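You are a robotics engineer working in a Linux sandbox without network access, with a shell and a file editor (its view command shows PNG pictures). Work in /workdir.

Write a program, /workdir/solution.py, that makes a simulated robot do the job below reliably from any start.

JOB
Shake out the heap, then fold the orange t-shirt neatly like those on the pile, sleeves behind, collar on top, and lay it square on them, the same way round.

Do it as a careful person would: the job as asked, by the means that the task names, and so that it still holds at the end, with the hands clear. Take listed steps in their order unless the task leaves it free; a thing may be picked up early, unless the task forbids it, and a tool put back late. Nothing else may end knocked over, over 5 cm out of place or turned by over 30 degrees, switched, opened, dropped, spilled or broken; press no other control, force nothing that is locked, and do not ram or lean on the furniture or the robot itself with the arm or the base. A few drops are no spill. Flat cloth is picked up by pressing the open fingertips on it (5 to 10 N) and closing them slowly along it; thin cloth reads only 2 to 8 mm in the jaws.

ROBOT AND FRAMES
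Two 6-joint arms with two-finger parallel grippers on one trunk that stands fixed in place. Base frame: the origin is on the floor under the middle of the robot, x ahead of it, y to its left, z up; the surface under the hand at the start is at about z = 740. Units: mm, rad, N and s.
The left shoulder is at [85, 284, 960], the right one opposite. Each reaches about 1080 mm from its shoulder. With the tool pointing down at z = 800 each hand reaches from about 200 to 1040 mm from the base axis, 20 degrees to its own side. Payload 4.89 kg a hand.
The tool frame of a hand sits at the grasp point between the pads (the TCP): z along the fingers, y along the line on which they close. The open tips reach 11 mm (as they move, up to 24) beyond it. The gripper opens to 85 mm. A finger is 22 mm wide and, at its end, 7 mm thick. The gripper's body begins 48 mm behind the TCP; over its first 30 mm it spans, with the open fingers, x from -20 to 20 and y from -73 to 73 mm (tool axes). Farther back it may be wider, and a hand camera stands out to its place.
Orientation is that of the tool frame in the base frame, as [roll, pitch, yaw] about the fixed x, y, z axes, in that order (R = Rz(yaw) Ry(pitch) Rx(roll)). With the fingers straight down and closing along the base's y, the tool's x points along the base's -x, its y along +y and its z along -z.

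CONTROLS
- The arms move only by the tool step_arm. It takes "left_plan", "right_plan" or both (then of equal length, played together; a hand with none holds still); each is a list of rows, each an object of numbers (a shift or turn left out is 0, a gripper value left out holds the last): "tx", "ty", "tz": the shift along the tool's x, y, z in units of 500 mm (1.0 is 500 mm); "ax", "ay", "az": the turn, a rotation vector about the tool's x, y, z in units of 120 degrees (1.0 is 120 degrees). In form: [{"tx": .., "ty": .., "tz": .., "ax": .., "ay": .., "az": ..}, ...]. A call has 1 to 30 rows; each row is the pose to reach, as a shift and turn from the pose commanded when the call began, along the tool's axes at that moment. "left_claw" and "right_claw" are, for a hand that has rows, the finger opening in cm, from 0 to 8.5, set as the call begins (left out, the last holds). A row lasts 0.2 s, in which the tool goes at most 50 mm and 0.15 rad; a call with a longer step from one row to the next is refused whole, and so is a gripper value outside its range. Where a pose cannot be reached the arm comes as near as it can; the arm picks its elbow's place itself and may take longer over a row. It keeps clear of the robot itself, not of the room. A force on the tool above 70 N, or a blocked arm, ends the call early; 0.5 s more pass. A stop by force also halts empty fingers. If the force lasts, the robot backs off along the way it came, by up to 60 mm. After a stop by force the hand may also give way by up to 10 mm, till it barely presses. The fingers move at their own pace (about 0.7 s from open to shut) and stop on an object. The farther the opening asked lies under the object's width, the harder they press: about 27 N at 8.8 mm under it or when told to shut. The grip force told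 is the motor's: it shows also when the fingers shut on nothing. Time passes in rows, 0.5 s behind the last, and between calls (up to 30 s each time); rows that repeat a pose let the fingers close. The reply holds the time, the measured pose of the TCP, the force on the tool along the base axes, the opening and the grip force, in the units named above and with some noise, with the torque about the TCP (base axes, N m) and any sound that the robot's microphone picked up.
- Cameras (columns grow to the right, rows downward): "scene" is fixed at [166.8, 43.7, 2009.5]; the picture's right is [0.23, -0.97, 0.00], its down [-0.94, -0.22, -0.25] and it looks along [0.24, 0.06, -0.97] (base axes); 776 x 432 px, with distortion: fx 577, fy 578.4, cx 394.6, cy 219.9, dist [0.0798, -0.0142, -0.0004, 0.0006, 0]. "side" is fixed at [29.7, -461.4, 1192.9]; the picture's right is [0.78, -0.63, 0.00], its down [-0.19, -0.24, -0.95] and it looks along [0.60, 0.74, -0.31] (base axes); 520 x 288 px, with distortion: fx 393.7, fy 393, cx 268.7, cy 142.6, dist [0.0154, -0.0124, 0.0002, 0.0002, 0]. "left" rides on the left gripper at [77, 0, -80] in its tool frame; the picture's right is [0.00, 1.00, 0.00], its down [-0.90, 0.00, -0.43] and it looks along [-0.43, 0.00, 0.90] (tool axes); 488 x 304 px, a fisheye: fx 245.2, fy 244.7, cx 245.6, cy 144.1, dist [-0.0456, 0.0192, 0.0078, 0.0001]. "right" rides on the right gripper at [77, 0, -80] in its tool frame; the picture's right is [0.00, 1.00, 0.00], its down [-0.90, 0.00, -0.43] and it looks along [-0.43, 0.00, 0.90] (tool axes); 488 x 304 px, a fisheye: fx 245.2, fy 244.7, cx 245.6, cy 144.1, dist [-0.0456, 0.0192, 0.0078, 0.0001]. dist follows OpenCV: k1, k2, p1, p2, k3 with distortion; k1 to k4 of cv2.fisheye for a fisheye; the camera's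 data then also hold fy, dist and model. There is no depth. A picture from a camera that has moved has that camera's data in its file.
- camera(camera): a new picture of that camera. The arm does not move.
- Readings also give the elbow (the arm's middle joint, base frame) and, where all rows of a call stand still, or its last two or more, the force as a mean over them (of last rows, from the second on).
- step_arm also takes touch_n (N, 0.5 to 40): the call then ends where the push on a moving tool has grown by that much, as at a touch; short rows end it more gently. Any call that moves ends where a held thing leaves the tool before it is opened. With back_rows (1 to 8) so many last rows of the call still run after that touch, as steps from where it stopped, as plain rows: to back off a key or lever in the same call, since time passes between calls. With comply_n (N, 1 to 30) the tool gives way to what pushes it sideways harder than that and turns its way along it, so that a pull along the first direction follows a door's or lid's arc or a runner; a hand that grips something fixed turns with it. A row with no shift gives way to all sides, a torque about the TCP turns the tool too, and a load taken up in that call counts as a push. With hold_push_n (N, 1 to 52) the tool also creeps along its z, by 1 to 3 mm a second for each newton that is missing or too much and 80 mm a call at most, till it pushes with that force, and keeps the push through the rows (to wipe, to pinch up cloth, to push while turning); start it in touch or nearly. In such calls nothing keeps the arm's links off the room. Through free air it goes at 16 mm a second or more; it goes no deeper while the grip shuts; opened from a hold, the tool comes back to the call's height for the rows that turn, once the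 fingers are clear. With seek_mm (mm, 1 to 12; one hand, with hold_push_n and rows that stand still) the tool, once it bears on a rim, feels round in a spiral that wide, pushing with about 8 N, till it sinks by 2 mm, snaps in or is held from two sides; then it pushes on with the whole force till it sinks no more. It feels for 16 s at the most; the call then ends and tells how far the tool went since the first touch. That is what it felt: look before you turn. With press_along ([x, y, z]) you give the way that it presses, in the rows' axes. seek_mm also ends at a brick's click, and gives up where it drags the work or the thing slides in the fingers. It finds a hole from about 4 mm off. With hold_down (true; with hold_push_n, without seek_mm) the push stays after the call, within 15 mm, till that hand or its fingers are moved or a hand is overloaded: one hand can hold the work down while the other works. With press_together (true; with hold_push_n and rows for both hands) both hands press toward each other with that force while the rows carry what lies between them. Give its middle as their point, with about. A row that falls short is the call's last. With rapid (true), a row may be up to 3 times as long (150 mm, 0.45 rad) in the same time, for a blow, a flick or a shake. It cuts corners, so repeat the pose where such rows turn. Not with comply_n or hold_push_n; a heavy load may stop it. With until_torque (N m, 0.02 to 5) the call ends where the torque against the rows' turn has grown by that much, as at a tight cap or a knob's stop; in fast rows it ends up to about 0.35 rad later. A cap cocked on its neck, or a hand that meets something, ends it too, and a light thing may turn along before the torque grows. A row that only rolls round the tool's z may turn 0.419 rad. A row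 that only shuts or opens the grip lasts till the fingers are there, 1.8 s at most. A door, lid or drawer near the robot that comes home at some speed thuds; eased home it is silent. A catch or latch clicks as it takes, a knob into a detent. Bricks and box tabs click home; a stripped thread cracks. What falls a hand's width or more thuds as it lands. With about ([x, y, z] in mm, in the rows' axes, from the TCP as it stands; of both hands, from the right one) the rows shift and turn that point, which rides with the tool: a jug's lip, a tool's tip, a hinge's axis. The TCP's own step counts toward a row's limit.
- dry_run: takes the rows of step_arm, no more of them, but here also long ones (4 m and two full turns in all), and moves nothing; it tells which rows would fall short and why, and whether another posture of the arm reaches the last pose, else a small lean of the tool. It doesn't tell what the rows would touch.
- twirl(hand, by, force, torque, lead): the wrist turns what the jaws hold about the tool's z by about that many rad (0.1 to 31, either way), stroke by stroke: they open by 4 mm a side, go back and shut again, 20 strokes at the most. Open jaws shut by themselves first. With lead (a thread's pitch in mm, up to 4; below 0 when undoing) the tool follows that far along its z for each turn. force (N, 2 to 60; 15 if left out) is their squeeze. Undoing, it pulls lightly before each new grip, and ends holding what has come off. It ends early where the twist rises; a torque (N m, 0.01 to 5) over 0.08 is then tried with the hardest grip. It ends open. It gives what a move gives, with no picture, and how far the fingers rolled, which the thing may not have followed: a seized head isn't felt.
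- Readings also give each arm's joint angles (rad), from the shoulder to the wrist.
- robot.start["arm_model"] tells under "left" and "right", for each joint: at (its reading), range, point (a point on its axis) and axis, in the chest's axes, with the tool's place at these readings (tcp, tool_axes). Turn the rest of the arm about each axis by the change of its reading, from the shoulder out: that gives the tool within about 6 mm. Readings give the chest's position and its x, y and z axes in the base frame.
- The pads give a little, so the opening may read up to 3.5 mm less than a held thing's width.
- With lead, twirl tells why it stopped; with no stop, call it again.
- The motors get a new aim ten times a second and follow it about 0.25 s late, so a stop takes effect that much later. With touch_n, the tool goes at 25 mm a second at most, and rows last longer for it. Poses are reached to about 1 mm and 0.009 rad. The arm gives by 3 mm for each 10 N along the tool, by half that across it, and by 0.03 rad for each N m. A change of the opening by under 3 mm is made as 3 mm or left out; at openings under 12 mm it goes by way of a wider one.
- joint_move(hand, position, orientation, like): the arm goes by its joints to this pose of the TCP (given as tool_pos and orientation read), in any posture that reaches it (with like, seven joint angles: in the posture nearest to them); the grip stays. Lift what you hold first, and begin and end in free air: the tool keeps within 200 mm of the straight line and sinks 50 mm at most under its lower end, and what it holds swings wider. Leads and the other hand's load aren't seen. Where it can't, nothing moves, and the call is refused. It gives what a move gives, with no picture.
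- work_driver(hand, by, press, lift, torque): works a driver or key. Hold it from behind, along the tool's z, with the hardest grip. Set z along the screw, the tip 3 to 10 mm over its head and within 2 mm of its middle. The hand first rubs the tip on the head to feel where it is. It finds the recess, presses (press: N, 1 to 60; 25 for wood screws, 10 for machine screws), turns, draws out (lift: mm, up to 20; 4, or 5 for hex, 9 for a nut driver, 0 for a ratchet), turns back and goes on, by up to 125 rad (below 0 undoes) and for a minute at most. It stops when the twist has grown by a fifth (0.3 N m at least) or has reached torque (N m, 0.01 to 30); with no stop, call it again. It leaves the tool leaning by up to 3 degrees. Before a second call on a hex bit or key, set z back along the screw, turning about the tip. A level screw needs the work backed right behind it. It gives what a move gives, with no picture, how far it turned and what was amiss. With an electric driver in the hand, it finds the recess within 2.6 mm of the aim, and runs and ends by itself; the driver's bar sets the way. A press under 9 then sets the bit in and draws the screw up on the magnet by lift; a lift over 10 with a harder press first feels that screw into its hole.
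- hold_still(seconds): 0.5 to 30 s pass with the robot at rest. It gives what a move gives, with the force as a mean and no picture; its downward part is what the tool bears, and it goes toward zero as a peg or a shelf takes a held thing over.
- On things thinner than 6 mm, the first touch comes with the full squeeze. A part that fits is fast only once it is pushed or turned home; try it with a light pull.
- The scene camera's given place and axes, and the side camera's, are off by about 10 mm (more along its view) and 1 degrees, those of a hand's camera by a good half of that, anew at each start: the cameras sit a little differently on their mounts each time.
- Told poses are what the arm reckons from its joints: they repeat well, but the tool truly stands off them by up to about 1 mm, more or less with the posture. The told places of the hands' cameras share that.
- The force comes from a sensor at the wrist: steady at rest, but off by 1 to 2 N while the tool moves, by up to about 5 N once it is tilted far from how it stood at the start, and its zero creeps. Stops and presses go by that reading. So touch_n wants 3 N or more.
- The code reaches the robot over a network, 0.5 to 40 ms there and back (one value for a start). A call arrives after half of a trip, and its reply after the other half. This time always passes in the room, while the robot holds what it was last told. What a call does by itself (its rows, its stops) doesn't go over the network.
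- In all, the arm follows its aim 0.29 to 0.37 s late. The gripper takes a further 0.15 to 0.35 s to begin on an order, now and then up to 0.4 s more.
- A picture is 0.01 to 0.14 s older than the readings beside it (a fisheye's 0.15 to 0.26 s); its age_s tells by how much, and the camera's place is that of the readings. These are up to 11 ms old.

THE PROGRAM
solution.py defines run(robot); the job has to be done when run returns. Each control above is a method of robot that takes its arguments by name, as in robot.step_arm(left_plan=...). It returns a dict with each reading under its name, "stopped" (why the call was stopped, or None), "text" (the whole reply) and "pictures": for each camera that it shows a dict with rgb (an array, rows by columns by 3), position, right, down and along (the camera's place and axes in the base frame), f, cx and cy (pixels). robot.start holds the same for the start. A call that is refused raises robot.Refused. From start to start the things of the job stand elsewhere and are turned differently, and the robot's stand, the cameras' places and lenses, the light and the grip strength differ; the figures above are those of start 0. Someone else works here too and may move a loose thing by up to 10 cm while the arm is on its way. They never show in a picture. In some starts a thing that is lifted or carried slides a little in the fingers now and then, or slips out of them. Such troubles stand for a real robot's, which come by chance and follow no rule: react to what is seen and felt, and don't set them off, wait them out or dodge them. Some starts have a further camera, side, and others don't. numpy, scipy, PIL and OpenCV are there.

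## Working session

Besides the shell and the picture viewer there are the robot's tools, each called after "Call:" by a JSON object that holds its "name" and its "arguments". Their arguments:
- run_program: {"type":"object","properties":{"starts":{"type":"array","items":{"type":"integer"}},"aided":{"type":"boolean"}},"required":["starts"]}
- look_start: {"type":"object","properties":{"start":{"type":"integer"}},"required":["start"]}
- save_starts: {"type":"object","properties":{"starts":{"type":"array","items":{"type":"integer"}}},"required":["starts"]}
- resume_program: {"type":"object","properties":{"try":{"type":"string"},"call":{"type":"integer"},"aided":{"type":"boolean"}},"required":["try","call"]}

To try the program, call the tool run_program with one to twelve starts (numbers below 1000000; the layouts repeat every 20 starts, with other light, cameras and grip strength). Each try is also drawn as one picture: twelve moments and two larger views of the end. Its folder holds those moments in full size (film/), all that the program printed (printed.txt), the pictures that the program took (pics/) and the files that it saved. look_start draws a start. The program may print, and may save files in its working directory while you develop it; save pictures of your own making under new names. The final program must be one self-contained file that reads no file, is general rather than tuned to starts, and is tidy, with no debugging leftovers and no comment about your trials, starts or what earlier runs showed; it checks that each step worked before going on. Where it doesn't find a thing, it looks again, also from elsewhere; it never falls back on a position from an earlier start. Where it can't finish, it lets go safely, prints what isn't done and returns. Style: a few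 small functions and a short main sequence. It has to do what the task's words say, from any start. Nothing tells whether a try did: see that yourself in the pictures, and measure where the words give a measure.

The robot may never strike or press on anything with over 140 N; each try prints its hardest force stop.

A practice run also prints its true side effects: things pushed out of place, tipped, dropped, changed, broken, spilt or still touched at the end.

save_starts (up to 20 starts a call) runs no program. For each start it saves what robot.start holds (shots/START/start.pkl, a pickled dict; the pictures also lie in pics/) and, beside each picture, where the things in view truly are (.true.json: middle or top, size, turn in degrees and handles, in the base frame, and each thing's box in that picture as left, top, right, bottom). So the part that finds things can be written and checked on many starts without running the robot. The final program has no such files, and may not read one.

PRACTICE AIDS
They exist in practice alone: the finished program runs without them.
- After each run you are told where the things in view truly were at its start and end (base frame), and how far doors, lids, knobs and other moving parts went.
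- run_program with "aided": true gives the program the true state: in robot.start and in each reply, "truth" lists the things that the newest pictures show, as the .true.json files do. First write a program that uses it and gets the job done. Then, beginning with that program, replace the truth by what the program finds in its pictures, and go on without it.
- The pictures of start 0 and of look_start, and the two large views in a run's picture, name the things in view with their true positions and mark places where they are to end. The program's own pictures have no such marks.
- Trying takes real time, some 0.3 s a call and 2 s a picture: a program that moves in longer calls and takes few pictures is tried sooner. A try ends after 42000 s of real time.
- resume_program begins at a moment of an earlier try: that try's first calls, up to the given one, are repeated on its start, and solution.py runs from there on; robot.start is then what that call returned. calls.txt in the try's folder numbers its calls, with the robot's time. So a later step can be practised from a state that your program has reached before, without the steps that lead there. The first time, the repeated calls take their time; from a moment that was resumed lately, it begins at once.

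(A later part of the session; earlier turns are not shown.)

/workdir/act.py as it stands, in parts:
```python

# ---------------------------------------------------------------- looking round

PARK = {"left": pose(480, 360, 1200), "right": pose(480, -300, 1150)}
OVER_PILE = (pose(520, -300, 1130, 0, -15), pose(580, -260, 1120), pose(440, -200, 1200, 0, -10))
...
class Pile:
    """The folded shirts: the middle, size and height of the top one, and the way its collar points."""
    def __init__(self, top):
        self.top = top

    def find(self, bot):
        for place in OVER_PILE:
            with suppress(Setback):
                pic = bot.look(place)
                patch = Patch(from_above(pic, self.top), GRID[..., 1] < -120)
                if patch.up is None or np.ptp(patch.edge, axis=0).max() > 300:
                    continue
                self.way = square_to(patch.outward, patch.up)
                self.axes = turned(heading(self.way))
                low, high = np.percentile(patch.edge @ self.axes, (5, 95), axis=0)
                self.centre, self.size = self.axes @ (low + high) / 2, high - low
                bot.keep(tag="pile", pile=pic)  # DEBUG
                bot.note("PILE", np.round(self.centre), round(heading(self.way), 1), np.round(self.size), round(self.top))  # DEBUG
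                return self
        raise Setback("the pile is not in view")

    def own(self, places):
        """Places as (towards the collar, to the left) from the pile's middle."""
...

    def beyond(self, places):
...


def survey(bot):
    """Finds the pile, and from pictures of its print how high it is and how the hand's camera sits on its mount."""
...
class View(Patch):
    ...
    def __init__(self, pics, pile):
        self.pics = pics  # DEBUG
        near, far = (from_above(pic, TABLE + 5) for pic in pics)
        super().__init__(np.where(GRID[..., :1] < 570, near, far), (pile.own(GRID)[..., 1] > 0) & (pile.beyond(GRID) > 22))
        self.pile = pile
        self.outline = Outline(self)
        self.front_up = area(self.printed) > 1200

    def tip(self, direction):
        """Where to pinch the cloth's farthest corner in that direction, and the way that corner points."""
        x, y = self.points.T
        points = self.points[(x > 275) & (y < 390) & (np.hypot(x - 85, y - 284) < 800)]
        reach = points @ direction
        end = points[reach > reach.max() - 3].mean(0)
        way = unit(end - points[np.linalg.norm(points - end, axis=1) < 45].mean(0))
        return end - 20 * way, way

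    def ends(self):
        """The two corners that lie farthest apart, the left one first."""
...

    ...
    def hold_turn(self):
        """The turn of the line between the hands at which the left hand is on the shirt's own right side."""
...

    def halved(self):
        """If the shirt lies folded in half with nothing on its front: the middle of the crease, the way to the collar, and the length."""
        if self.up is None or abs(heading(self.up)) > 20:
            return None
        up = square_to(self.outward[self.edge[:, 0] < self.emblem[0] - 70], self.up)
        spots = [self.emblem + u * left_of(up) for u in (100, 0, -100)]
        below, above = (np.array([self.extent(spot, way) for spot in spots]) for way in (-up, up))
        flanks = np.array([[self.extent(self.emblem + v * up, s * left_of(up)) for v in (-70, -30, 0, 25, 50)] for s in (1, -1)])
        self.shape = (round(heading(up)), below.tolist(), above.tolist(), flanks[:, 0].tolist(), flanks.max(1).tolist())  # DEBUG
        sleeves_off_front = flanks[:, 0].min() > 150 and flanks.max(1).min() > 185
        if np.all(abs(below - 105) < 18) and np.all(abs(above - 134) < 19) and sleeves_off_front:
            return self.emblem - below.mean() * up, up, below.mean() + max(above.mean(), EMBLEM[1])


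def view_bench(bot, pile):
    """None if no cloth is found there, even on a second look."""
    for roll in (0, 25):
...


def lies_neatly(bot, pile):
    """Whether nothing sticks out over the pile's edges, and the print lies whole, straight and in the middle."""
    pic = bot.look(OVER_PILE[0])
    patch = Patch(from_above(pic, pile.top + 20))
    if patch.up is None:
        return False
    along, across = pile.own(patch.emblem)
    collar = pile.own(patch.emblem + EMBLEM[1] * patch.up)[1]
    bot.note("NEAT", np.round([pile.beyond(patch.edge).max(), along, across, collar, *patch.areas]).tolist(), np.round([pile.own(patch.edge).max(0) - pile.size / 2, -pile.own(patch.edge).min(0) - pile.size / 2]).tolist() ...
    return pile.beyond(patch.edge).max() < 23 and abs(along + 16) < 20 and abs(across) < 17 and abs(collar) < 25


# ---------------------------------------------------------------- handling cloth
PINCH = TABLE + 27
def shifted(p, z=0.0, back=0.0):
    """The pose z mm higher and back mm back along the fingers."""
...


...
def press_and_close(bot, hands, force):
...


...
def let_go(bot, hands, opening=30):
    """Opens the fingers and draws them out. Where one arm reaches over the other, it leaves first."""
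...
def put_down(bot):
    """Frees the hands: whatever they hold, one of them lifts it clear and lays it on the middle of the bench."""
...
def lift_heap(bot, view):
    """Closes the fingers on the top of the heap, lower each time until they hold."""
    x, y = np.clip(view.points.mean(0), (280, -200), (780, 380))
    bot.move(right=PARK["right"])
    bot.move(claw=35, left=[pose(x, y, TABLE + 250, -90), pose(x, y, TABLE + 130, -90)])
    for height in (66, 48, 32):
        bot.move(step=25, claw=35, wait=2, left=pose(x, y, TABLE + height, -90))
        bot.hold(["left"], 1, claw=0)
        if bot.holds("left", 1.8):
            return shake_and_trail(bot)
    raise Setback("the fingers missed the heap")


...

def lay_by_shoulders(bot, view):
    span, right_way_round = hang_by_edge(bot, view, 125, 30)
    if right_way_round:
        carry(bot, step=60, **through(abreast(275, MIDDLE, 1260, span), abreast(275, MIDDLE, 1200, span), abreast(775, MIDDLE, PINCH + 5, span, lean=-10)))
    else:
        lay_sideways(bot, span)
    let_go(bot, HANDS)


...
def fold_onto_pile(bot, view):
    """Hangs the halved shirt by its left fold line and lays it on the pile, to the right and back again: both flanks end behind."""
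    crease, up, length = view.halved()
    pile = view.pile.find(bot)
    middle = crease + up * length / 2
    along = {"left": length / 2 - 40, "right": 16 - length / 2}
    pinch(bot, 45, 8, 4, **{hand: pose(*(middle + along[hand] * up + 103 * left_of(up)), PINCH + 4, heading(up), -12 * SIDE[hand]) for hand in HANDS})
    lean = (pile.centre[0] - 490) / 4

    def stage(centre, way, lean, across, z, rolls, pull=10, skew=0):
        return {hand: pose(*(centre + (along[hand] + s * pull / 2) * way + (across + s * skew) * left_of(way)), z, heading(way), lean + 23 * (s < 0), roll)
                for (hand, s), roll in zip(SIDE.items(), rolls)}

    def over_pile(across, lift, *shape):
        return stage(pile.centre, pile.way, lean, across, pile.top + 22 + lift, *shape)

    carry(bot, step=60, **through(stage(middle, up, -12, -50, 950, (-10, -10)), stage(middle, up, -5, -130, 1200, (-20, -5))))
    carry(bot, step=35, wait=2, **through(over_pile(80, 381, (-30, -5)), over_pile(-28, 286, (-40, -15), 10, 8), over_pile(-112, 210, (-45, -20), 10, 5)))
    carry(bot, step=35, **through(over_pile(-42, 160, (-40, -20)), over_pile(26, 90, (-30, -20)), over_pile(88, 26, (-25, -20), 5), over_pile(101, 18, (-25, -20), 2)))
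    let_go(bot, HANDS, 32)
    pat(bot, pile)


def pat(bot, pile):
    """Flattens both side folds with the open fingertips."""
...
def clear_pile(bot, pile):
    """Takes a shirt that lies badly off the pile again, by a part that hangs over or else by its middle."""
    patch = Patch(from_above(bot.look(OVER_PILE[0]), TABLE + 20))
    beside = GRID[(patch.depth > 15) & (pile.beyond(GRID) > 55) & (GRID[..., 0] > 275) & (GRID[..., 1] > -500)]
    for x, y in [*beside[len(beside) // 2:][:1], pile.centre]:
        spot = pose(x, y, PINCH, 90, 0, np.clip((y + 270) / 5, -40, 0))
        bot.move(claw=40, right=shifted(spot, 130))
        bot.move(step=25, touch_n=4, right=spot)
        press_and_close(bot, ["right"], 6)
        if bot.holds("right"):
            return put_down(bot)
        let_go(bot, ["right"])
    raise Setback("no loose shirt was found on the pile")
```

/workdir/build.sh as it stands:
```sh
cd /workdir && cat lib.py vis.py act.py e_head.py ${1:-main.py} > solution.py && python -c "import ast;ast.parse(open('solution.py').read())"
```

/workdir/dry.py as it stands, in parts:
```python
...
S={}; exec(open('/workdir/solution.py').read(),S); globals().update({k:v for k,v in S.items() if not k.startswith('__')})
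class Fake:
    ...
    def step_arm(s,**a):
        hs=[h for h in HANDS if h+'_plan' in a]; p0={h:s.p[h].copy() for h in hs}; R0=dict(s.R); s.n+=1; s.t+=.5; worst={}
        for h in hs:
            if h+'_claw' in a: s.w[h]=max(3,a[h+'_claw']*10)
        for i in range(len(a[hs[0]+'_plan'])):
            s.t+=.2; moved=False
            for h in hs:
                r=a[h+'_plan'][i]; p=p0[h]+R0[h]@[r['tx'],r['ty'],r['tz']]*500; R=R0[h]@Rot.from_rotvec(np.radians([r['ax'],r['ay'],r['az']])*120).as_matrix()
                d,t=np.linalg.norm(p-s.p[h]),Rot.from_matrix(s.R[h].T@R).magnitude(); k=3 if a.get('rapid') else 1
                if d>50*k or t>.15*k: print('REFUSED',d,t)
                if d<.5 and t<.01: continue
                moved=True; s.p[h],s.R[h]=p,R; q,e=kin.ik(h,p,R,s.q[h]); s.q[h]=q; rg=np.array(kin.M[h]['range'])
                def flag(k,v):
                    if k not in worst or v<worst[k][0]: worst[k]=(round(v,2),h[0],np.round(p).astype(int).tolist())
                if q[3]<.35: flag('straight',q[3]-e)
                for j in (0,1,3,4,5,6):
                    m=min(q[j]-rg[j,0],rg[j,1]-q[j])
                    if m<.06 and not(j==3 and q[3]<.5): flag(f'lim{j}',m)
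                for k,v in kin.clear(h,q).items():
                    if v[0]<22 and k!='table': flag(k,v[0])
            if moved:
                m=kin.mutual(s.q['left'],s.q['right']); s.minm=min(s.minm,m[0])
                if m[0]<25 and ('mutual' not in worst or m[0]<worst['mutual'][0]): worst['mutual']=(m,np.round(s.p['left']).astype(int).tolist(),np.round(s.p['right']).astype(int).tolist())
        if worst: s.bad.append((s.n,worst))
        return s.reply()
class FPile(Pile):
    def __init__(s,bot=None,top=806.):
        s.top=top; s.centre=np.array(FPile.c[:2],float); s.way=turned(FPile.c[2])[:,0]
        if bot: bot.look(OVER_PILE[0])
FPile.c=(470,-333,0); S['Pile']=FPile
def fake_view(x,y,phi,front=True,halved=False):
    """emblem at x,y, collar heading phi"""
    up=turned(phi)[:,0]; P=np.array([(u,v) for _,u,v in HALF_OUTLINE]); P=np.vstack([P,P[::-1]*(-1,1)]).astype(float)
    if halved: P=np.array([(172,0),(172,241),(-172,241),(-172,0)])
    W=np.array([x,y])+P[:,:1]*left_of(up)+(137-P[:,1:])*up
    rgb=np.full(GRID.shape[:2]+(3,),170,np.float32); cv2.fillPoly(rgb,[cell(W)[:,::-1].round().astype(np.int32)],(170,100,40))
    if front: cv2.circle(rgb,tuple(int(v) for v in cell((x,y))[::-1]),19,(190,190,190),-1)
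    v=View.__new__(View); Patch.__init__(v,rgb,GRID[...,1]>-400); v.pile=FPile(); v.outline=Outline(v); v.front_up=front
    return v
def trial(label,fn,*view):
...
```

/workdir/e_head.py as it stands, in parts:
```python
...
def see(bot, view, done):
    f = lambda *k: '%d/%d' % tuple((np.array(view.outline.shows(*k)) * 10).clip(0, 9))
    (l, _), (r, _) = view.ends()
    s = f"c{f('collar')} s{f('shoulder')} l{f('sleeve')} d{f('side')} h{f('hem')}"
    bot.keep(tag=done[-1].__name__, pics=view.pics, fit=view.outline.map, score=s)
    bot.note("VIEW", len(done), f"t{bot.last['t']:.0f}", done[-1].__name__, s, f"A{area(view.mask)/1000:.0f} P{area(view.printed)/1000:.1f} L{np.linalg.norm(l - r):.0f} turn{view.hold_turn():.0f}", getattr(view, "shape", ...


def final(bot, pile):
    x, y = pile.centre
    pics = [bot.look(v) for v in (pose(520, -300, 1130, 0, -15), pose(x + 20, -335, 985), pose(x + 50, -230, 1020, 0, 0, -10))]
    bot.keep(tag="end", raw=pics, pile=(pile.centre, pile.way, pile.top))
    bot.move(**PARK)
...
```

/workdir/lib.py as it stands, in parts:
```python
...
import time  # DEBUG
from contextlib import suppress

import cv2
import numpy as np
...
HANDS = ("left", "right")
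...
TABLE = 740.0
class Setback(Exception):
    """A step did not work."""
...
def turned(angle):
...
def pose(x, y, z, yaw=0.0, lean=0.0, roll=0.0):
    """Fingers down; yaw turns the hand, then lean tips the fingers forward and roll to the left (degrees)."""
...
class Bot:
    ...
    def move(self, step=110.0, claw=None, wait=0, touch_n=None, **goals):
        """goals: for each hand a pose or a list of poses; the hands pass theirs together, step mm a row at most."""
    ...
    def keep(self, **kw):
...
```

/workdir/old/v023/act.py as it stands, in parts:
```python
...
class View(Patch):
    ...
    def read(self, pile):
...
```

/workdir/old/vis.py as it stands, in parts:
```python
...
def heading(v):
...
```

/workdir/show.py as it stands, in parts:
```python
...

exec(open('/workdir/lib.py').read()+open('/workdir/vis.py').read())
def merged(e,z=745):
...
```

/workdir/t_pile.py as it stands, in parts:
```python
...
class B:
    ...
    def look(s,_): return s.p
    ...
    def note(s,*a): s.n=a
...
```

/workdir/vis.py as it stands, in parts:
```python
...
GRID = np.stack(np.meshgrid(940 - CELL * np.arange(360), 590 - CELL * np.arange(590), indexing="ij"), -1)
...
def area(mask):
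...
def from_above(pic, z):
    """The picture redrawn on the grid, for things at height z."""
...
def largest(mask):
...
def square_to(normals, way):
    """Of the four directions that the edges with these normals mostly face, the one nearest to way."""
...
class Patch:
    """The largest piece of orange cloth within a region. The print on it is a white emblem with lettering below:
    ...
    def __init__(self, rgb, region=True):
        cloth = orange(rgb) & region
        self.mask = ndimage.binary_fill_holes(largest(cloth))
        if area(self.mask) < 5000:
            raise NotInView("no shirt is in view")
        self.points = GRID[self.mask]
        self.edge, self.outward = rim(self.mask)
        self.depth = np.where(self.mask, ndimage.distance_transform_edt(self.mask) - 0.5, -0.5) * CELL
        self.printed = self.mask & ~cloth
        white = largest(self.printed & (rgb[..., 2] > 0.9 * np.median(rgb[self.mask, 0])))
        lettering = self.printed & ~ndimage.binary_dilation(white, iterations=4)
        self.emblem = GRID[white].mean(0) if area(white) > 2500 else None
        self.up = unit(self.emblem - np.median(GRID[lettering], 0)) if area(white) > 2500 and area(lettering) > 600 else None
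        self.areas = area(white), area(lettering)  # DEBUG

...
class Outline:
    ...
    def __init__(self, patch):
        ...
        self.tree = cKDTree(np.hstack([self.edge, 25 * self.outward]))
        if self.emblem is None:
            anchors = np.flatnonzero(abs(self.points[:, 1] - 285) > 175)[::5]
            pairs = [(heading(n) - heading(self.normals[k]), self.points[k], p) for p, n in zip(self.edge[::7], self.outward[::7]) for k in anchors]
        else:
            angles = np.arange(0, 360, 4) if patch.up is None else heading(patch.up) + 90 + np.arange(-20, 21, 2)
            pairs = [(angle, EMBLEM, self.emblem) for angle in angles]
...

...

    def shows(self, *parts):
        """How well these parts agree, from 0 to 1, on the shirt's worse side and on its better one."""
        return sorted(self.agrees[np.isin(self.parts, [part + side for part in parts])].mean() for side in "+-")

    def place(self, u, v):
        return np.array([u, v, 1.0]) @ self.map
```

View /workdir/view/a.png

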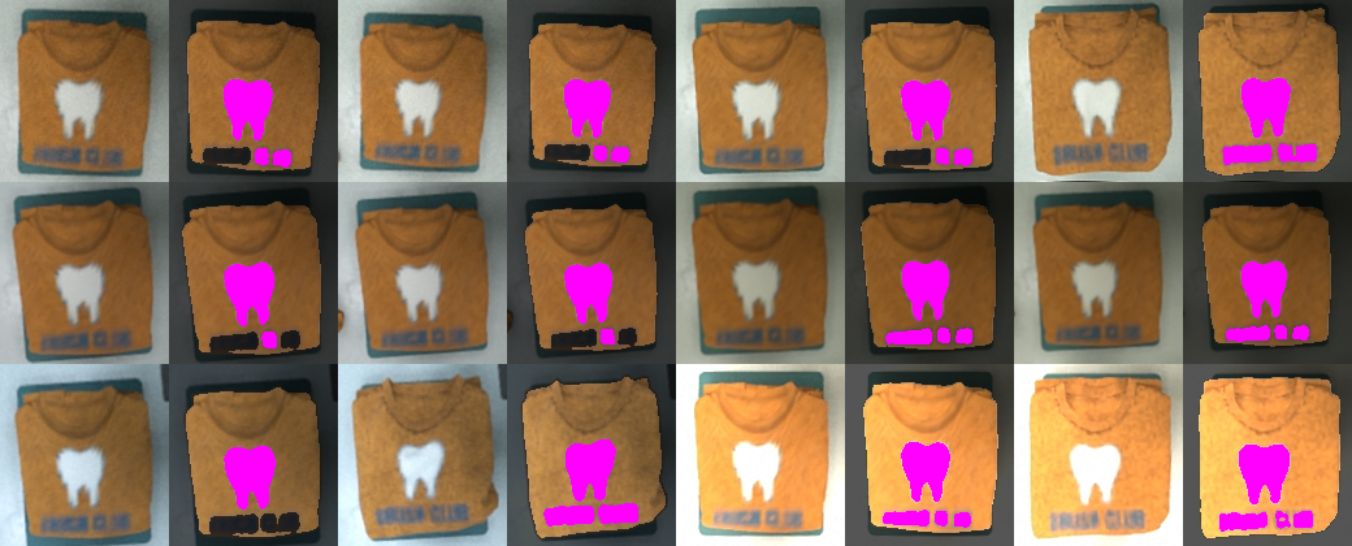

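```bash
cd /workdir && python - <<'E'
s=open('vis.py').read()
s=s.replace("self.mask = ndimage.binary_fill_holes(largest(cloth))","self.mask = ndimage.binary_fill_holes(ndimage.binary_closing(largest(cloth), iterations=3))")
s=s.replace("self.printed = self.mask & ~cloth","self.printed = (self.depth > 4) & ~cloth")
s=s.replace("area(lettering) > 600","area(lettering) > 1700").replace("np.arange(-20, 21, 2)","np.arange(-30, 31, 3)")
open('vis.py','w').write(s)
s=open('act.py').read()
s=s.replace("if patch.up is None or np.ptp(patch.edge","if patch.emblem is None or np.ptp(patch.edge").replace("square_to(patch.outward, patch.up)","square_to(patch.outward, patch.points.mean(0) - GRID[patch.printed].mean(0))")
s=s.replace('''        if self.up is None or abs(heading(self.up)) > 20:
            return None
        up = square_to(self.outward[self.edge[:, 0] < self.emblem[0] - 70], self.up)''','''        if self.emblem is None:
            return None
        up = square_to(self.outward[self.edge[:, 0] < self.emblem[0] - 70], np.array([1, 0]))''')
s=s.replace("if np.all(abs(below - 105) < 18) and","if abs(heading(up)) < 15 and np.all(abs(below - 105) < 18) and")
i=s.index('def lies_neatly'); j=s.index('# ------',i)
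s=s[:i]+'''def lies_neatly(bot, pile):
    """Whether nothing sticks out over the pile's edges, and the shirt lies square with its print in the middle."""
    patch = Patch(from_above(bot.look(OVER_PILE[0]), pile.top + 20))
    if patch.emblem is None:
        return False
    along, across = pile.own(patch.emblem)
    askew = heading(square_to(patch.outward, pile.way) @ pile.axes)
    bot.note("NEAT", np.round([pile.beyond(patch.edge).max(), along, across, askew, *patch.areas]).tolist(), np.round([pile.own(patch.edge).max(0) - pile.size / 2, -pile.own(patch.edge).min(0) - pile.size / 2]).tolist())  # DEBUG
    return pile.beyond(patch.edge).max() < 22 and abs(along + 16) < 20 and abs(across) < 18 and abs(askew) < 6


'''+s[j:]
open('act.py','w').write(s)
E
sed -i 's/ up {heading(Patch.*:.1f}"/"/' t_pile.py; python t_pile.py 023; python t_fit3.py 023 | cut -c1-125 | awk '$0!~/A 6/'
```

```text
3_start0 size [227. 203.] top 806 err [-1. -2.] yaw -2.0 true [-2.0, 0.0, -3.0] False 
3_start1 size [230. 206.] top 806 err [-0. -3.] yaw -3.2 true [-3.0, -1.0, -4.0] False 
3_start2 size [229. 205.] top 803 err [-1. -1.] yaw 1.4 true [2.0, 3.0, 0.0] True ('NEAT', [17.0, -21.0, 13.0, -0.0, 4160.0, 3312.0], [[9.0, 13.0], [17.0, 0.0]])
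3_start3 size [228. 204.] top 810 err [-1. -1.] yaw 3.8 true [5.0, 6.0, 3.0] False ('NEAT', [491.0, 49.0, 280.0, -10.0, 2756.0, 2268.0], [[106.0, 491.0], [-38.0, -232.0]])
3_start4 size [227. 202.] top 809 err [1. 1.] yaw -2.2 true [-1.0, 1.0, -2.0] True ('NEAT', [20.0, -14.0, 15.0, -1.0, 4680.0, 3804.0], [[14.0, 14.0], [20.0, 5.0]])
3_start5 size [231. 206.] top 800 err [-2. -0.] yaw 0.7 true [1.0, 2.0, 0.0] False 
3_start6 size [231. 207.] top 799 err [-2. -2.] yaw 1.9 true [3.0, 4.0, 1.0] False 
3_start7 size [229. 206.] top 801 err [-2. -1.] yaw -7.3 true [-7.0, -6.0, -8.0] True ('NEAT', [19.0, -9.0, 11.0, 2.0, 4072.0, 3012.0], [[19.0, 11.0], [9.0, -6.0]])
3_start8 size [228. 202.] top 805 err [ 1. -4.] yaw 4.2 true [4.0, 5.0, 3.0] True ('NEAT', [20.0, -16.0, 12.0, 2.0, 4292.0, 3252.0], [[7.0, 12.0], [20.0, 1.0]])
3_start9 size [225. 201.] top 804 err [-2. -5.] yaw 2.9 true [4.0, 5.0, 2.0] True ('NEAT', [10.0, -14.0, 11.0, 4.0, 4528.0, 3856.0], [[9.0, 10.0], [8.0, 2.0]])
_start10 size [230. 206.] top 804 err [-4. -4.] yaw -7.8 true [-8.0, -7.0, -9.0] True ('NEAT', [16.0, -3.0, 13.0, 2.0, 3884.0, 2668.0], [[16.0, 13.0], [5.0, -7.0]])
_start11 size [230. 205.] top 805 err [-0. -1.] yaw -0.8 true [0.0, 1.0, -1.0] True ('NEAT', [12.0, -19.0, 13.0, 1.0, 4424.0, 2936.0], [[8.0, 12.0], [12.0, 2.0]])
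023. 0.5  hang_by_far_c A116 w3424 t3136 c84/94 s22/97 d 0/89 h 0/ 6 e0 sl270,197 |neck   3 hem 355
023. 0.9  spread_by_end A 74 w   0 t   0 c 0/ 0 s 0/ 1 d 0/ 0 h 0/ 0 e0 sl258,252 |neck 232 hem 526
023. 0.10 hang_by_far_c A 91 w   0 t   0 c 0/ 2 s 0/88 d 0/34 h 0/ 0 e0 sl267,55 |neck 131 hem 366
023. 0.11 spread_by_end A 90 w   0 t   0 c 0/ 0 s 0/ 6 d 0/65 h73/88 e0 sl0,0 |neck 152 hem  30
023. 0.12 hang_by_far_c A 93 w   0 t   0 c 0/ 0 s 0/38 d 0/44 h49/67 e0 sl0,0 |neck 126 hem  67
023. 0.13 hang_by_left_ A 82 w   0 t   0 c 0/ 0 s 0/58 d 0/38 h 0/21 e0 sl0,0 |neck 115 hem 218
023. 1.6  lay_by_should A125 w   0 t   0 c88/90 s93/97 d 0/90 h 0/14 e0 sl262,261 |neck   4 hem 331
023. 1.7  hang_by_far_c A120 w2644 t2560 c 0/ 0 s 4/ 9 d41/72 h64/82 e0 sl151,134 |neck  92 hem  85
023. 2.4  lay_by_should A110 w2264 t   0 c61/68 s69/94 d 0/82 h 0/ 0 e0 sl253,251 |neck  19 hem 331
023. 2.5  lay_by_hem    A134 w3668 t2812 c64/70 s55/86 d62/75 h86/95 e0 sl157,179 |neck   9 hem  33
023. 2.6  fold_in_half  A157 w3768 t3052 c91/94 s84/96 d69/96 h85/89 e0 sl199,165 |neck   3 hem  18
023. 3.5  spread_by_end A 74 w   0 t   0 c 0/ 0 s 0/65 d 0/29 h 0/21 e0 sl0,0 |neck 115 hem 169
023. 3.6  hang_by_far_c A 87 w   0 t   0 c 0/ 0 s 0/33 d 0/63 h 8/71 e0 sl0,0 |neck 437 hem 523
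023. 3.7  spread_by_end A 70 w   0 t   0 c 1/10 s 0/91 d 0/ 0 h 0/ 0 e0 sl249,289 |neck 169 hem 440
023. 3.8  lay_by_should A124 w   0 t   0 c82/93 s90/96 d 0/96 h 0/ 8 e0 sl277,265 |neck   3 hem 337
023. 3.9  lay_by_hem    A137 w2876 t3400 c 0/ 0 s 0/ 0 d81/88 h77/92 e0 sl161,169 |neck 101 hem  36
023. 3.10 lay_by_should A164 w4176 t2992 c86/90 s91/95 d41/76 h70/85 e0 sl212,207 |neck   6 hem  79
023. 3.11 fold_in_half  A148 w3932 t3416 c88/93 s57/57 d94/96 h95/98 e0 sl151,154 |neck   6 hem   8
023. 4.4  lay_by_should A125 w   0 t   0 c87/91 s84/98 d 0/74 h 0/19 e0 sl263,259 |neck   6 hem 310
023. 4.5  lay_by_hem    A130 w3696 t3224 c 5/ 5 s19/38 d78/82 h54/74 e0 sl149,173 |neck  77 hem  58
023. 4.6  lay_by_should A146 w3744 t2708 c29/47 s67/71 d30/37 h57/76 e0 sl186,198 |neck  34 hem  92
023. 4.7  fold_in_half  A156 w4048 t3492 c65/90 s57/88 d94/94 h91/95 e0 sl185,157 |neck   6 hem   6
023. 5.6  lay_by_should A105 w   0 t   0 c75/88 s89/95 d 0/45 h 0/ 0 e0 sl235,259 |neck   6 hem 374
023. 5.7  lay_by_should A128 w2784 t3040 c 0/ 0 s 1/26 d66/68 h56/65 e0 sl148,172 |neck  92 hem  79
023. 5.8  hang_by_far_c A119 w   0 t2608 c 0/ 0 s 0/25 d 2/65 h30/75 e0 sl0,0 |neck  88 hem 132
023. 5.11 lay_by_should A100 w   0 t   0 c88/96 s88/97 d 0/54 h 0/ 0 e0 sl218,261 |neck   9 hem 334
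023. 5.12 hang_by_far_c A124 w3816 t2800 c 0/ 0 s 0/14 d 0/90 h48/80 e0 sl137,216 |neck  86 hem  47
023. 5.13 spread_by_end A 77 w3452 t2220 c84/88 s86/95 d 0/ 0 h 0/ 0 e0 sl262,262 |neck   5 hem 452
023. 5.14 hang_by_far_c A123 w   0 t   0 c 0/ 0 s 0/ 0 d94/97 h93/95 e0 sl0,0 |neck 244 hem  10
023. 6.6  lay_by_should A 87 w   0 t   0 c 0/ 2 s77/79 d 0/ 0 h 0/ 0 e0 sl247,239 |neck 207 hem 540
023. 6.9  hang_by_far_c A 91 w   0 t   0 c 0/ 0 s 0/13 d 0/30 h72/77 e0 sl0,0 |neck 184 hem  35
023. 7.6  lay_by_should A119 w2068 t3512 c93/95 s95/97 d 0/97 h 0/22 e0 sl269,229 |neck   7 hem 350
023. 7.7  fold_in_half  A147 w3304 t2668 c88/92 s62/73 d94/95 h95/96 e0 sl153,169 |neck   2 hem   6
023. 8.3  spread_by_end A 74 w   0 t   0 c 0/44 s 0/85 d 0/25 h 0/ 0 e0 sl262,1 |neck 294 hem 308
023. 8.4  lay_by_should A118 w3936 t3016 c56/65 s84/89 d 0/86 h 0/10 e0 sl254,260 |neck  19 hem 336
023. 8.5  fold_in_half  A140 w3748 t3020 c88/91 s72/80 d80/94 h94/95 e0 sl162,155 |neck   4 hem  16
023. 9.4  spread_by_end A 77 w   0 t   0 c44/58 s64/70 d 0/ 0 h 0/ 0 e0 sl261,256 |neck 216 hem 436
023. 9.5  lay_by_should A 89 w   0 t   0 c46/59 s76/98 d 0/ 0 h 0/ 0 e0 sl257,90 |neck   6 hem 409
023. 9.6  lay_by_hem    A129 w3800 t3656 c 0/ 0 s 0/ 0 d73/92 h76/95 e0 sl158,152 |neck  91 hem  43
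023. 9.7  fold_in_half  A148 w4432 t3840 c57/83 s83/93 d72/94 h91/96 e0 sl192,184 |neck  13 hem  15
023.10.6  lay_by_should A106 w2352 t   0 c56/58 s44/95 d 0/68 h 0/ 0 e0 sl239,255 |neck  19 hem 359
023.10.7  lay_by_hem    A139 w3456 t2460 c73/76 s27/92 d81/88 h94/95 e0 sl137,173 |neck   5 hem  34
023.10.8  fold_in_half  A167 w3672 t2552 c90/94 s92/96 d91/97 h93/94 e0 sl197,209 |neck   3 hem  12
023.11.3  hang_by_left_ A 79 w   0 t   0 c 0/ 1 s49/84 d 0/ 7 h 0/ 0 e0 sl160,290 |neck 302 hem 421
023.11.6  lay_by_should A103 w   0 t   0 c59/61 s80/88 d 0/66 h 0/ 0 e0 sl210,269 |neck   9 hem 300
023.11.7  hang_by_far_c A133 w3624 t2208 c23/34 s39/45 d74/86 h69/76 e0 sl148,218 |neck  82 hem  75
023.11.9  hang_by_far_c A125 w   0 t   0 c 0/ 0 s 0/ 0 d95/97 h91/94 e0 sl0,0 |neck 266 hem   8
023.11.10 spread_by_end A 81 w   0 t   0 c 0/ 0 s 0/61 d 0/ 1 h 0/43 e0 sl0,0 |neck 127 hem 239
023.11.11 lay_by_should A113 w3796 t   0 c91/95 s93/93 d 0/76 h 0/16 e0 sl243,270 |neck   3 hem 318
023.11.12 lay_by_should A145 w3712 t2640 c76/88 s68/75 d68/89 h92/93 e0 sl184,153 |neck   7 hem   7
023.11.13 lay_by_hem    A135 w3688 t2480 c61/80 s58/63 d80/92 h95/97 e0 sl161,140 |neck   9 hem   6
023.11.14 fold_in_half  A164 w4196 t2824 c91/95 s87/92 d97/98 h96/97 e0 sl205,181 |neck   1 hem   5
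```

```bash
cd /workdir && python - <<'E'
s=open('vis.py').read()
s=s.replace("area(self.mask) < 5000","area(self.mask) < 18000")
open('vis.py','w').write(s)
s=open('act.py').read()
s=s.replace('''        self.top = top

    def find''','''        self.top, self.laid_on = top, False

    def find''')
s=s.replace('''        self.front_up = area(self.printed) > 1200
''','''        self.front_up = area(self.printed) > 1200
        x, y = self.points.T
        self.reachable = self.points[(x > 275) & (y < 390) & (np.hypot(x - 85, y - 284) < 800)]
        if not len(self.reachable):
            raise Setback("the shirt is out of reach")
''')
s=s.replace('''        x, y = self.points.T
        points = self.points[(x > 275) & (y < 390) & (np.hypot(x - 85, y - 284) < 800)]
        reach = points @ direction
''','''        points = self.reachable
        reach = points @ direction
''')
s=s.replace("x, y = np.clip(view.points.mean(0), (280, -200), (780, 380))","x, y = view.reachable.mean(0)")
s=s.replace('''    let_go(bot, HANDS, 32)
    pat(bot, pile)''','''    let_go(bot, HANDS, 32)
    pile.laid_on = True
    bot.keep(tag="laid", raw=[bot.look(OVER_PILE[0])])  # DEBUG
    pat(bot, pile)''')
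s=s.replace('''    patch = Patch(from_above(bot.look(OVER_PILE[0]), TABLE + 20))
''','''    pile.laid_on = False
    patch = Patch(from_above(bot.look(OVER_PILE[0]), TABLE + 20))
''')
open('act.py','w').write(s)
E
cat > main.py <<'E'

# ---------------------------------------------------------------- the job

MOST_STEPS = 22


def next_step(view, done):
    """What to do with the cloth as it lies. A step that has been tried three times of late gives way to a more basic one."""
    shows, size, recent = view.outline.shows, area(view.mask), done[-7:]
    lays = recent.count(lay_by_hem) + recent.count(lay_by_shoulders)
    flat = min(shows("collar"), shows("side"), shows("hem")) > 0.8 - 0.06 * lays
    facing_up = view.emblem is not None and abs(view.hold_turn()) < 35
    hem_free = size > 85000 and shows("hem") > 0.45
    top_free = size > 75000 and shows("collar") > 0.45 and shows("collar", "shoulder") > 0.4
    for step, fits in ((fold_onto_pile, view.halved()), (fold_in_half, flat and facing_up), (lay_by_hem, hem_free and done[-1:] != [lay_by_hem]),
                       (lay_by_shoulders, top_free), (lay_by_hem, hem_free)):
        if fits and recent.count(step) < 3:
            return step
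    (left, _), (right, _) = view.ends()
    length = np.linalg.norm(left - right)
    hangs = len(list(takewhile(lambda step: step in (hang_by_left_end, hang_by_far_corner), reversed(done))))
    if length < 280 and lift_heap not in done[-2:]:
        return lift_heap
    if hangs and length > 480 - 25 * hangs:
        return spread_by_ends
    return hang_by_left_end if hangs or done[-1:] == [lift_heap] else hang_by_far_corner


def work(bot):
    """Looks, takes one step and looks again. Gives what is left undone, if anything."""
    pile, done = None, []
    for count in range(MOST_STEPS):
        try:
            bot.pile = pile = pile or survey(bot)  # DEBUG
            pile = pile or survey(bot)
            view = view_bench(bot, pile)
            if view:
                done.append(next_step(view, done))
                see(bot, view, done)  # DEBUG
                done[-1](bot, view)
            elif pile.laid_on and lies_neatly(bot, pile):
                return None
            elif pile.laid_on and count > MOST_STEPS - 15:
                return "the shirt is folded and on the pile, but does not lie neatly"
            elif done[-3:] == [clear_pile] * 3:
                return "the shirt cannot be found"
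            else:
                done.append(clear_pile)
                bot.note("CLEAR")  # DEBUG
                clear_pile(bot, pile)
        except Setback as setback:
            bot.note("SETBACK", setback)  # DEBUG
            put_down(bot)
    return "the shirt does not lie folded on the pile"


def run(robot):
    bot = Bot(robot)
    undone = work(bot)
    final(bot, bot.pile)  # DEBUG
    with suppress(Setback):
        bot.move(**PARK)
    print(f"Not done: {undone}." if undone else "Done: the shirt lies folded on the pile.")
E
python - <<'E'
s=open('/workdir/lib.py').read()
s=s.replace("from contextlib import suppress\n","from contextlib import suppress\nfrom itertools import takewhile\n")
open('/workdir/lib.py','w').write(s)
s=open('/workdir/vis.py').read()
i=s.index('    def shows'); j=s.index('    def place')
s=s[:i]+'''    def shows(self, *parts):
        """How well these parts agree, from 0 to 1, on the shirt's worse side."""
        return min(self.agrees[np.isin(self.parts, [part + side for part in parts])].mean() for side in "+-")

'''+s[j:]
open('/workdir/vis.py','w').write(s)
s=open('/workdir/e_head.py').read()
s=s.replace("f = lambda *k: '%d/%d' % tuple((np.array(view.outline.shows(*k)) * 10).clip(0, 9))","f = lambda *k: '%d' % (view.outline.shows(*k) * 100)")
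s=s.replace("pose(x + 20, -335, 985), pose(x + 50, -230, 1020, 0, 0, -10)","pose(x - 25, -335, 1010), pose(x + 10, -230, 1030, 0, 0, -10)")
open('/workdir/e_head.py','w').write(s)
s=open('/workdir/dry.py').read()
i=s.index('class FPile'); j=s.index('def fake_view')
s=s[:i]+'''class FPile(Pile):
    def __init__(s,top=806.):
        s.top=top; s.centre=np.array(FPile.c[:2],float); s.axes=turned(FPile.c[2]); s.way=s.axes[:,0]; s.size=np.array([230,205])
    def find(s,bot):
        bot.look(OVER_PILE[0]); return s
FPile.c=(470,-333,0); S['Pile']=FPile
'''+s[j:]
s=s.replace("if halved: P=np.array([(172,0),(172,241),(-172,241),(-172,0)])","if halved: P=np.array([(172,0),(215,110),(172,200),(172,241),(-172,241),(-172,200),(-215,110),(-172,0)])")
s=s.replace("v.front_up=front","v.front_up=front; v.reachable=v.points")
open('/workdir/dry.py','w').write(s)
E
cat > t_dry.py <<'E'
from dry import *
e=np.array([1.,0])
for p in ((500,150),(700,375),(400,375),(340,300),(760,-50)): trial(f'line{p}',hang_by,np.array(p,float),e)
for x,y,phi,fr in ((480,0,-45,0),(480,180,45,0)):
    trial(f'shoulders{x,y,phi,fr}',lay_by_shoulders,fake_view(x,y,phi,fr))
for x,y,phi,fr in ((480,250,90,1),(480,250,100,1),(480,250,80,1),(650,90,0,0),(440,90,180,0)):
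    trial(f'hem{x,y,phi,fr}',lay_by_hem,fake_view(x,y,phi,fr))
for x,y,phi,fr in ((480,-20,-90,1),(480,240,90,1)):
    trial(f'shoulders{x,y,phi,fr}',lay_by_shoulders,fake_view(x,y,phi,fr))
for c in ((421,-333,8),(421,-333,-8),(530,-333,8),(530,-333,-8),(530,-345,0)):
    FPile.c=c; trial(f'z{c}',fold_onto_pile,fake_view(505,90,0,1,1))
def cp(b,x,y):
    spot = pose(x, y, PINCH+(70 if abs(y+333)<100 and abs(x-470)<120 else 0), 90, 0, np.clip((y + 270) / 5, -40, 0))
    b.move(claw=40, right=shifted(spot, 130)); b.move(step=25, touch_n=4, right=spot); press_and_close(b,['right'],6); put_down(b)
for p in ((470,-333),(470,-499),(280,-400),(680,-400),(500,-170)): trial(f'clear{p}',cp,*p)
E
sh build.sh && python t_dry.py; grep -n "camera" runs/021_start3/calls.txt | tail -12; grep -n "MOUNTS" -A3 old/e_head.py | head; head -c 1500 runs/021_start3/log.txt
```

```text
line(500, 150) 17s min mutual 111
line(700, 375) 17s min mutual 111
     (3, {'side': (19, 'l', [700, 375, 852])})
     (4, {'side': (19, 'l', [700, 375, 790])})
     (7, {'side': (19, 'l', [700, 375, 858])})
line(400, 375) 17s min mutual 111
line(340, 300) 17s min mutual 111
line(760, -50) 17s min mutual 111
shoulders(480, 0, -45, 0) 26s min mutual 76
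shoulders(480, 180, 45, 0) 26s min mutual 75
hem(480, 250, 90, 1) 22s min mutual 98
hem(480, 250, 100, 1) 21s min mutual 87
hem(480, 250, 80, 1) 21s min mutual 109
hem(650, 90, 0, 0) 26s min mutual 54
hem(440, 90, 180, 0) 20s min mutual 140
shoulders(480, -20, -90, 1) 22s min mutual 57
shoulders(480, 240, 90, 1) 22s min mutual 70
     (4, {'straight': (np.float64(-8.31), 'r', [590, 340, 852])})
     (5, {'straight': (np.float64(-2.44), 'r', [590, 340, 790])})
     (8, {'straight': (np.float64(-12.05), 'r', [590, 340, 880])})
     (9, {'straight': (np.float64(-1.03), 'r', [520, -51, 1340])})
     (10, {'straight': (np.float64(-1.02), 'r', [520, -48, 1340])})
     (11, {'straight': (np.float64(-1.34), 'r', [520, -48, 1250])})
     (12, {'straight': (np.float64(-1.68), 'r', [411, -48, 1083]), 'lim1': (np.float64(0.0), 'r', [684, -48, 850])})
     (14, {'straight': (np.float64(-0.77), 'r', [787, -48, 841])})
     (15, {'straight': (np.float64(-1.08), 'r', [597, 35, 1014])})
163:163 265.7 s camera
165:165 267.5 s camera
173:173 280.1 s camera
174:174 280.1 s camera
176:176 283.6 s camera
177:177 283.6 s camera
178:178 283.6 s camera
180:180 285.5 s camera
186:186 293.2 s camera
188:188 294.7 s camera
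190:190 296.8 s camera
191:191 296.8 s camera
14:MOUNTS = {3: [-0.29643, 1.01171, 6.65107, -0.00101, 0.00158, -0.0071]}
15-
16-def final(bot):
17-    pics = []
[   1.4s t=236.4] step 5 85 {'rapid': True}  | l [480, 358, 1201, 0, 0, 0] F[-0.3, -0.5, -0.8] w85.2 | r [471, 89, 1129, 0, -12, 0] F[0.4, -0.7, 0.9] w85.2
       C[[303, 247, 742], [303, -86, 743], [606, -113, 748], [632, 258, 741]] N[768, 60, 742] open 0.86 top 775.0
[   2.0s t=236.4] camera right  | l [480, 358, 1201, 0, 0, 0] F[-0.3, -0.5, -0.8] w85.2 | r [471, 89, 1129, 0, -12, 0] F[0.4, -0.7, 0.9] w85.2
       C[[303, 247, 742], [303, -86, 743], [606, -113, 748], [632, 258, 741]] N[768, 60, 742] open 0.86 top 775.0
[   3.0s t=237.7] step 3 85 {'rapid': True}  | l [481, 360, 1200, 0, 0, 0] F[-0.2, -0.2, -0.6] w85.2 | r [641, 91, 1101, 0, 0, 0] F[-0.3, 0.0, -0.4] w85.2
       C[[303, 247, 742], [303, -86, 743], [606, -113, 748], [632, 258, 741]] N[768, 60, 742] open 0.86 top 775.0
[   3.5s t=237.7] camera right  | l [481, 360, 1200, 0, 0, 0] F[-0.2, -0.2, -0.6] w85.2 | r [641, 91, 1101, 0, 0, 0] F[-0.3, 0.0, -0.4] w85.2
       C[[303, 247, 742], [303, -86, 743], [606, -113, 748], [632, 258, 741]] N[768, 60, 742] open 0.86 top 775.0
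VIEW hem co9/8 sh9/9 sl1/1 si10/9 he10/10 161232 8552.0 [643.62708538  68.62610402]
   PROFILE -2.2 [(45, 144, 151), (120, 196, 177), (220, 172, 171), (330, 174, 169), (440, 178, 167)] [121, 124, 125, 349, 345, 342]
[   5.5s t=240.3] step 4 None {'rapid': True}  | l [480, 360, 1200, 0, 0, 0] F[-0.4, 0.3, -0.5] w85.2 | r [481, -299, 1152, 0, 0, 0] F[0.0, 0.1, -0.2] w85.2
       C[[303, 247, 742], [303, -86, 743], [606, -113, 748], [632, 258, 741Traceback (most recent call last):
  File "/workdir/t_dry.py", line 11, in <module>
    FPile.c=c; trial(f'z{c}',fold_onto_pile,fake_view(505,90,0,1,1))
               ~~~~~^^^^^^^^^^^^^^^^^^^^^^^^^^^^^^^^^^^^^^^^^^^^^^^^
  File "/workdir/dry.py", line 58, in trial
    b.look(pose(640,MIDDLE,1100)); t=f.t; fn(b,*view); b.look(pose(470,MIDDLE,1130,0,-12))
                                          ~~^^^^^^^^^
  File "<string>", line 680, in fold_onto_pile
  File "<string>", line 515, in pinch
Setback: the fingers caught too little cloth
```

```bash
cd /workdir && sed -i 's/s.w\[h\]=max(3,/s.w[h]=max(5,/' dry.py && python - <<'E'
s=open('t_dry.py').read()
i=s.index("for p in ((500,150)"); j=s.index("for c in ((421")
open('t_dry2.py','w').write(s[:i]+s[j:])
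E
python t_dry2.py; sed -n 158,170p runs/021_start3/calls.txt; grep -n "VIEW" runs/021_start3/log.txt | cut -c1-80
```

```text
z(421, -333, 8) 42s min mutual 87
z(421, -333, -8) 42s min mutual 87
z(530, -333, 8) 42s min mutual 86
z(530, -333, -8) 42s min mutual 85
z(530, -345, 0) 42s min mutual 86
     (10, {'straight': (np.float64(0.32), 'l', [617, -452, 1038])})
clear(470, -333) 14s min mutual 140
clear(470, -499) 14s min mutual 140
clear(280, -400) 14s min mutual 140
     (3, {'lim3': (np.float64(-0.0), 'r', [280, -400, 767])})
clear(680, -400) 14s min mutual 140
clear(500, -170) 14s min mutual 140
158 261.0 s step_arm
159 262.1 s step_arm
160 264.4 s step_arm
161 264.4 s camera
162 265.6 s step_arm
163 265.7 s camera
164 267.5 s step_arm
165 267.5 s camera
166 268.5 s step_arm
167 271.0 s step_arm
168 272.9 s step_arm
169 273.9 s step_arm
170 275.0 s step_arm
9:VIEW hem co9/8 sh9/9 sl1/1 si10/9 he10/10 161232 8552.0 [643.62708538  68.6261
50:VIEW half co4/9 sh6/4 sl4/1 si1/1 he0/0 88996 9040.0 [480.52572498  93.951356
```

```bash
cd /workdir
python - <<'E'
m=open('/workdir/main.py').read()
i=m.index('def work(bot)')
open('/workdir/r_z.py','w').write(m[:i]+'''
def run(robot):
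    bot = Bot(robot)
    bot.mount = np.array([-0.29643,1.01171,6.65107,-0.00101,0.00158,-0.0071])
    pile = Pile(806.).find(bot)
    view = view_bench(bot, pile)
    done = [next_step(view, [])]
    see(bot, view, done)
    fold_onto_pile(bot, view)
    bot.note("BENCH", view_bench(bot, pile))
    bot.note("OK", lies_neatly(bot, pile))
    final(bot, pile)
    clear_pile(bot, pile)
    view = view_bench(bot, pile)
    done = [next_step(view, [])]
    see(bot, view, done)
    done[-1](bot, view)
    view = view_bench(bot, pile)
    done += [next_step(view, done)]
    see(bot, view, done)
''')
E
sh build.sh r_z.py
```

```text
(no output)
```

Call:
{"name": "resume_program", "arguments": {"try": "021_start3", "call": 165, "aided": true}}

```text
start 3: the program ran to its end; ended at 388 s after 82 calls; force stops 0; side effects: none; picture: runs/024_start3/film.png
truly, at the start (base frame, mm): orange t-shirt middle [491.0, 87.0, 772.0], its own corners (two of the hem, then the upper outer ends) [[428.0, 97.0, 741.0], [502.0, 84.0, 741.0], [573.0, -1.0, 741.0], [440.0, 20.0, 741.0]], the middle of its top edge [538.0, -22.0, 743.0], 18% lying open; folded orange t-shirt middle [456.0, -334.0, 800.0], turned -85.0 degrees; folded orange t-shirt middle [462.0, -336.0, 779.0], turned -84.0 degrees; folded orange t-shirt middle [468.0, -332.0, 758.0], turned -87.0 degrees; shirt board middle [461.0, -337.0, 744.0], turned -86.0 degrees
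truly, at the end (base frame, mm): orange t-shirt middle [409.0, -42.0, 764.0], its own corners (two of the hem, then the upper outer ends) [[533.0, 68.0, 742.0], [477.0, 54.0, 741.0], [352.0, 55.0, 750.0], [502.0, 11.0, 754.0]], the middle of its top edge [405.0, -102.0, 754.0], 24% lying open
```

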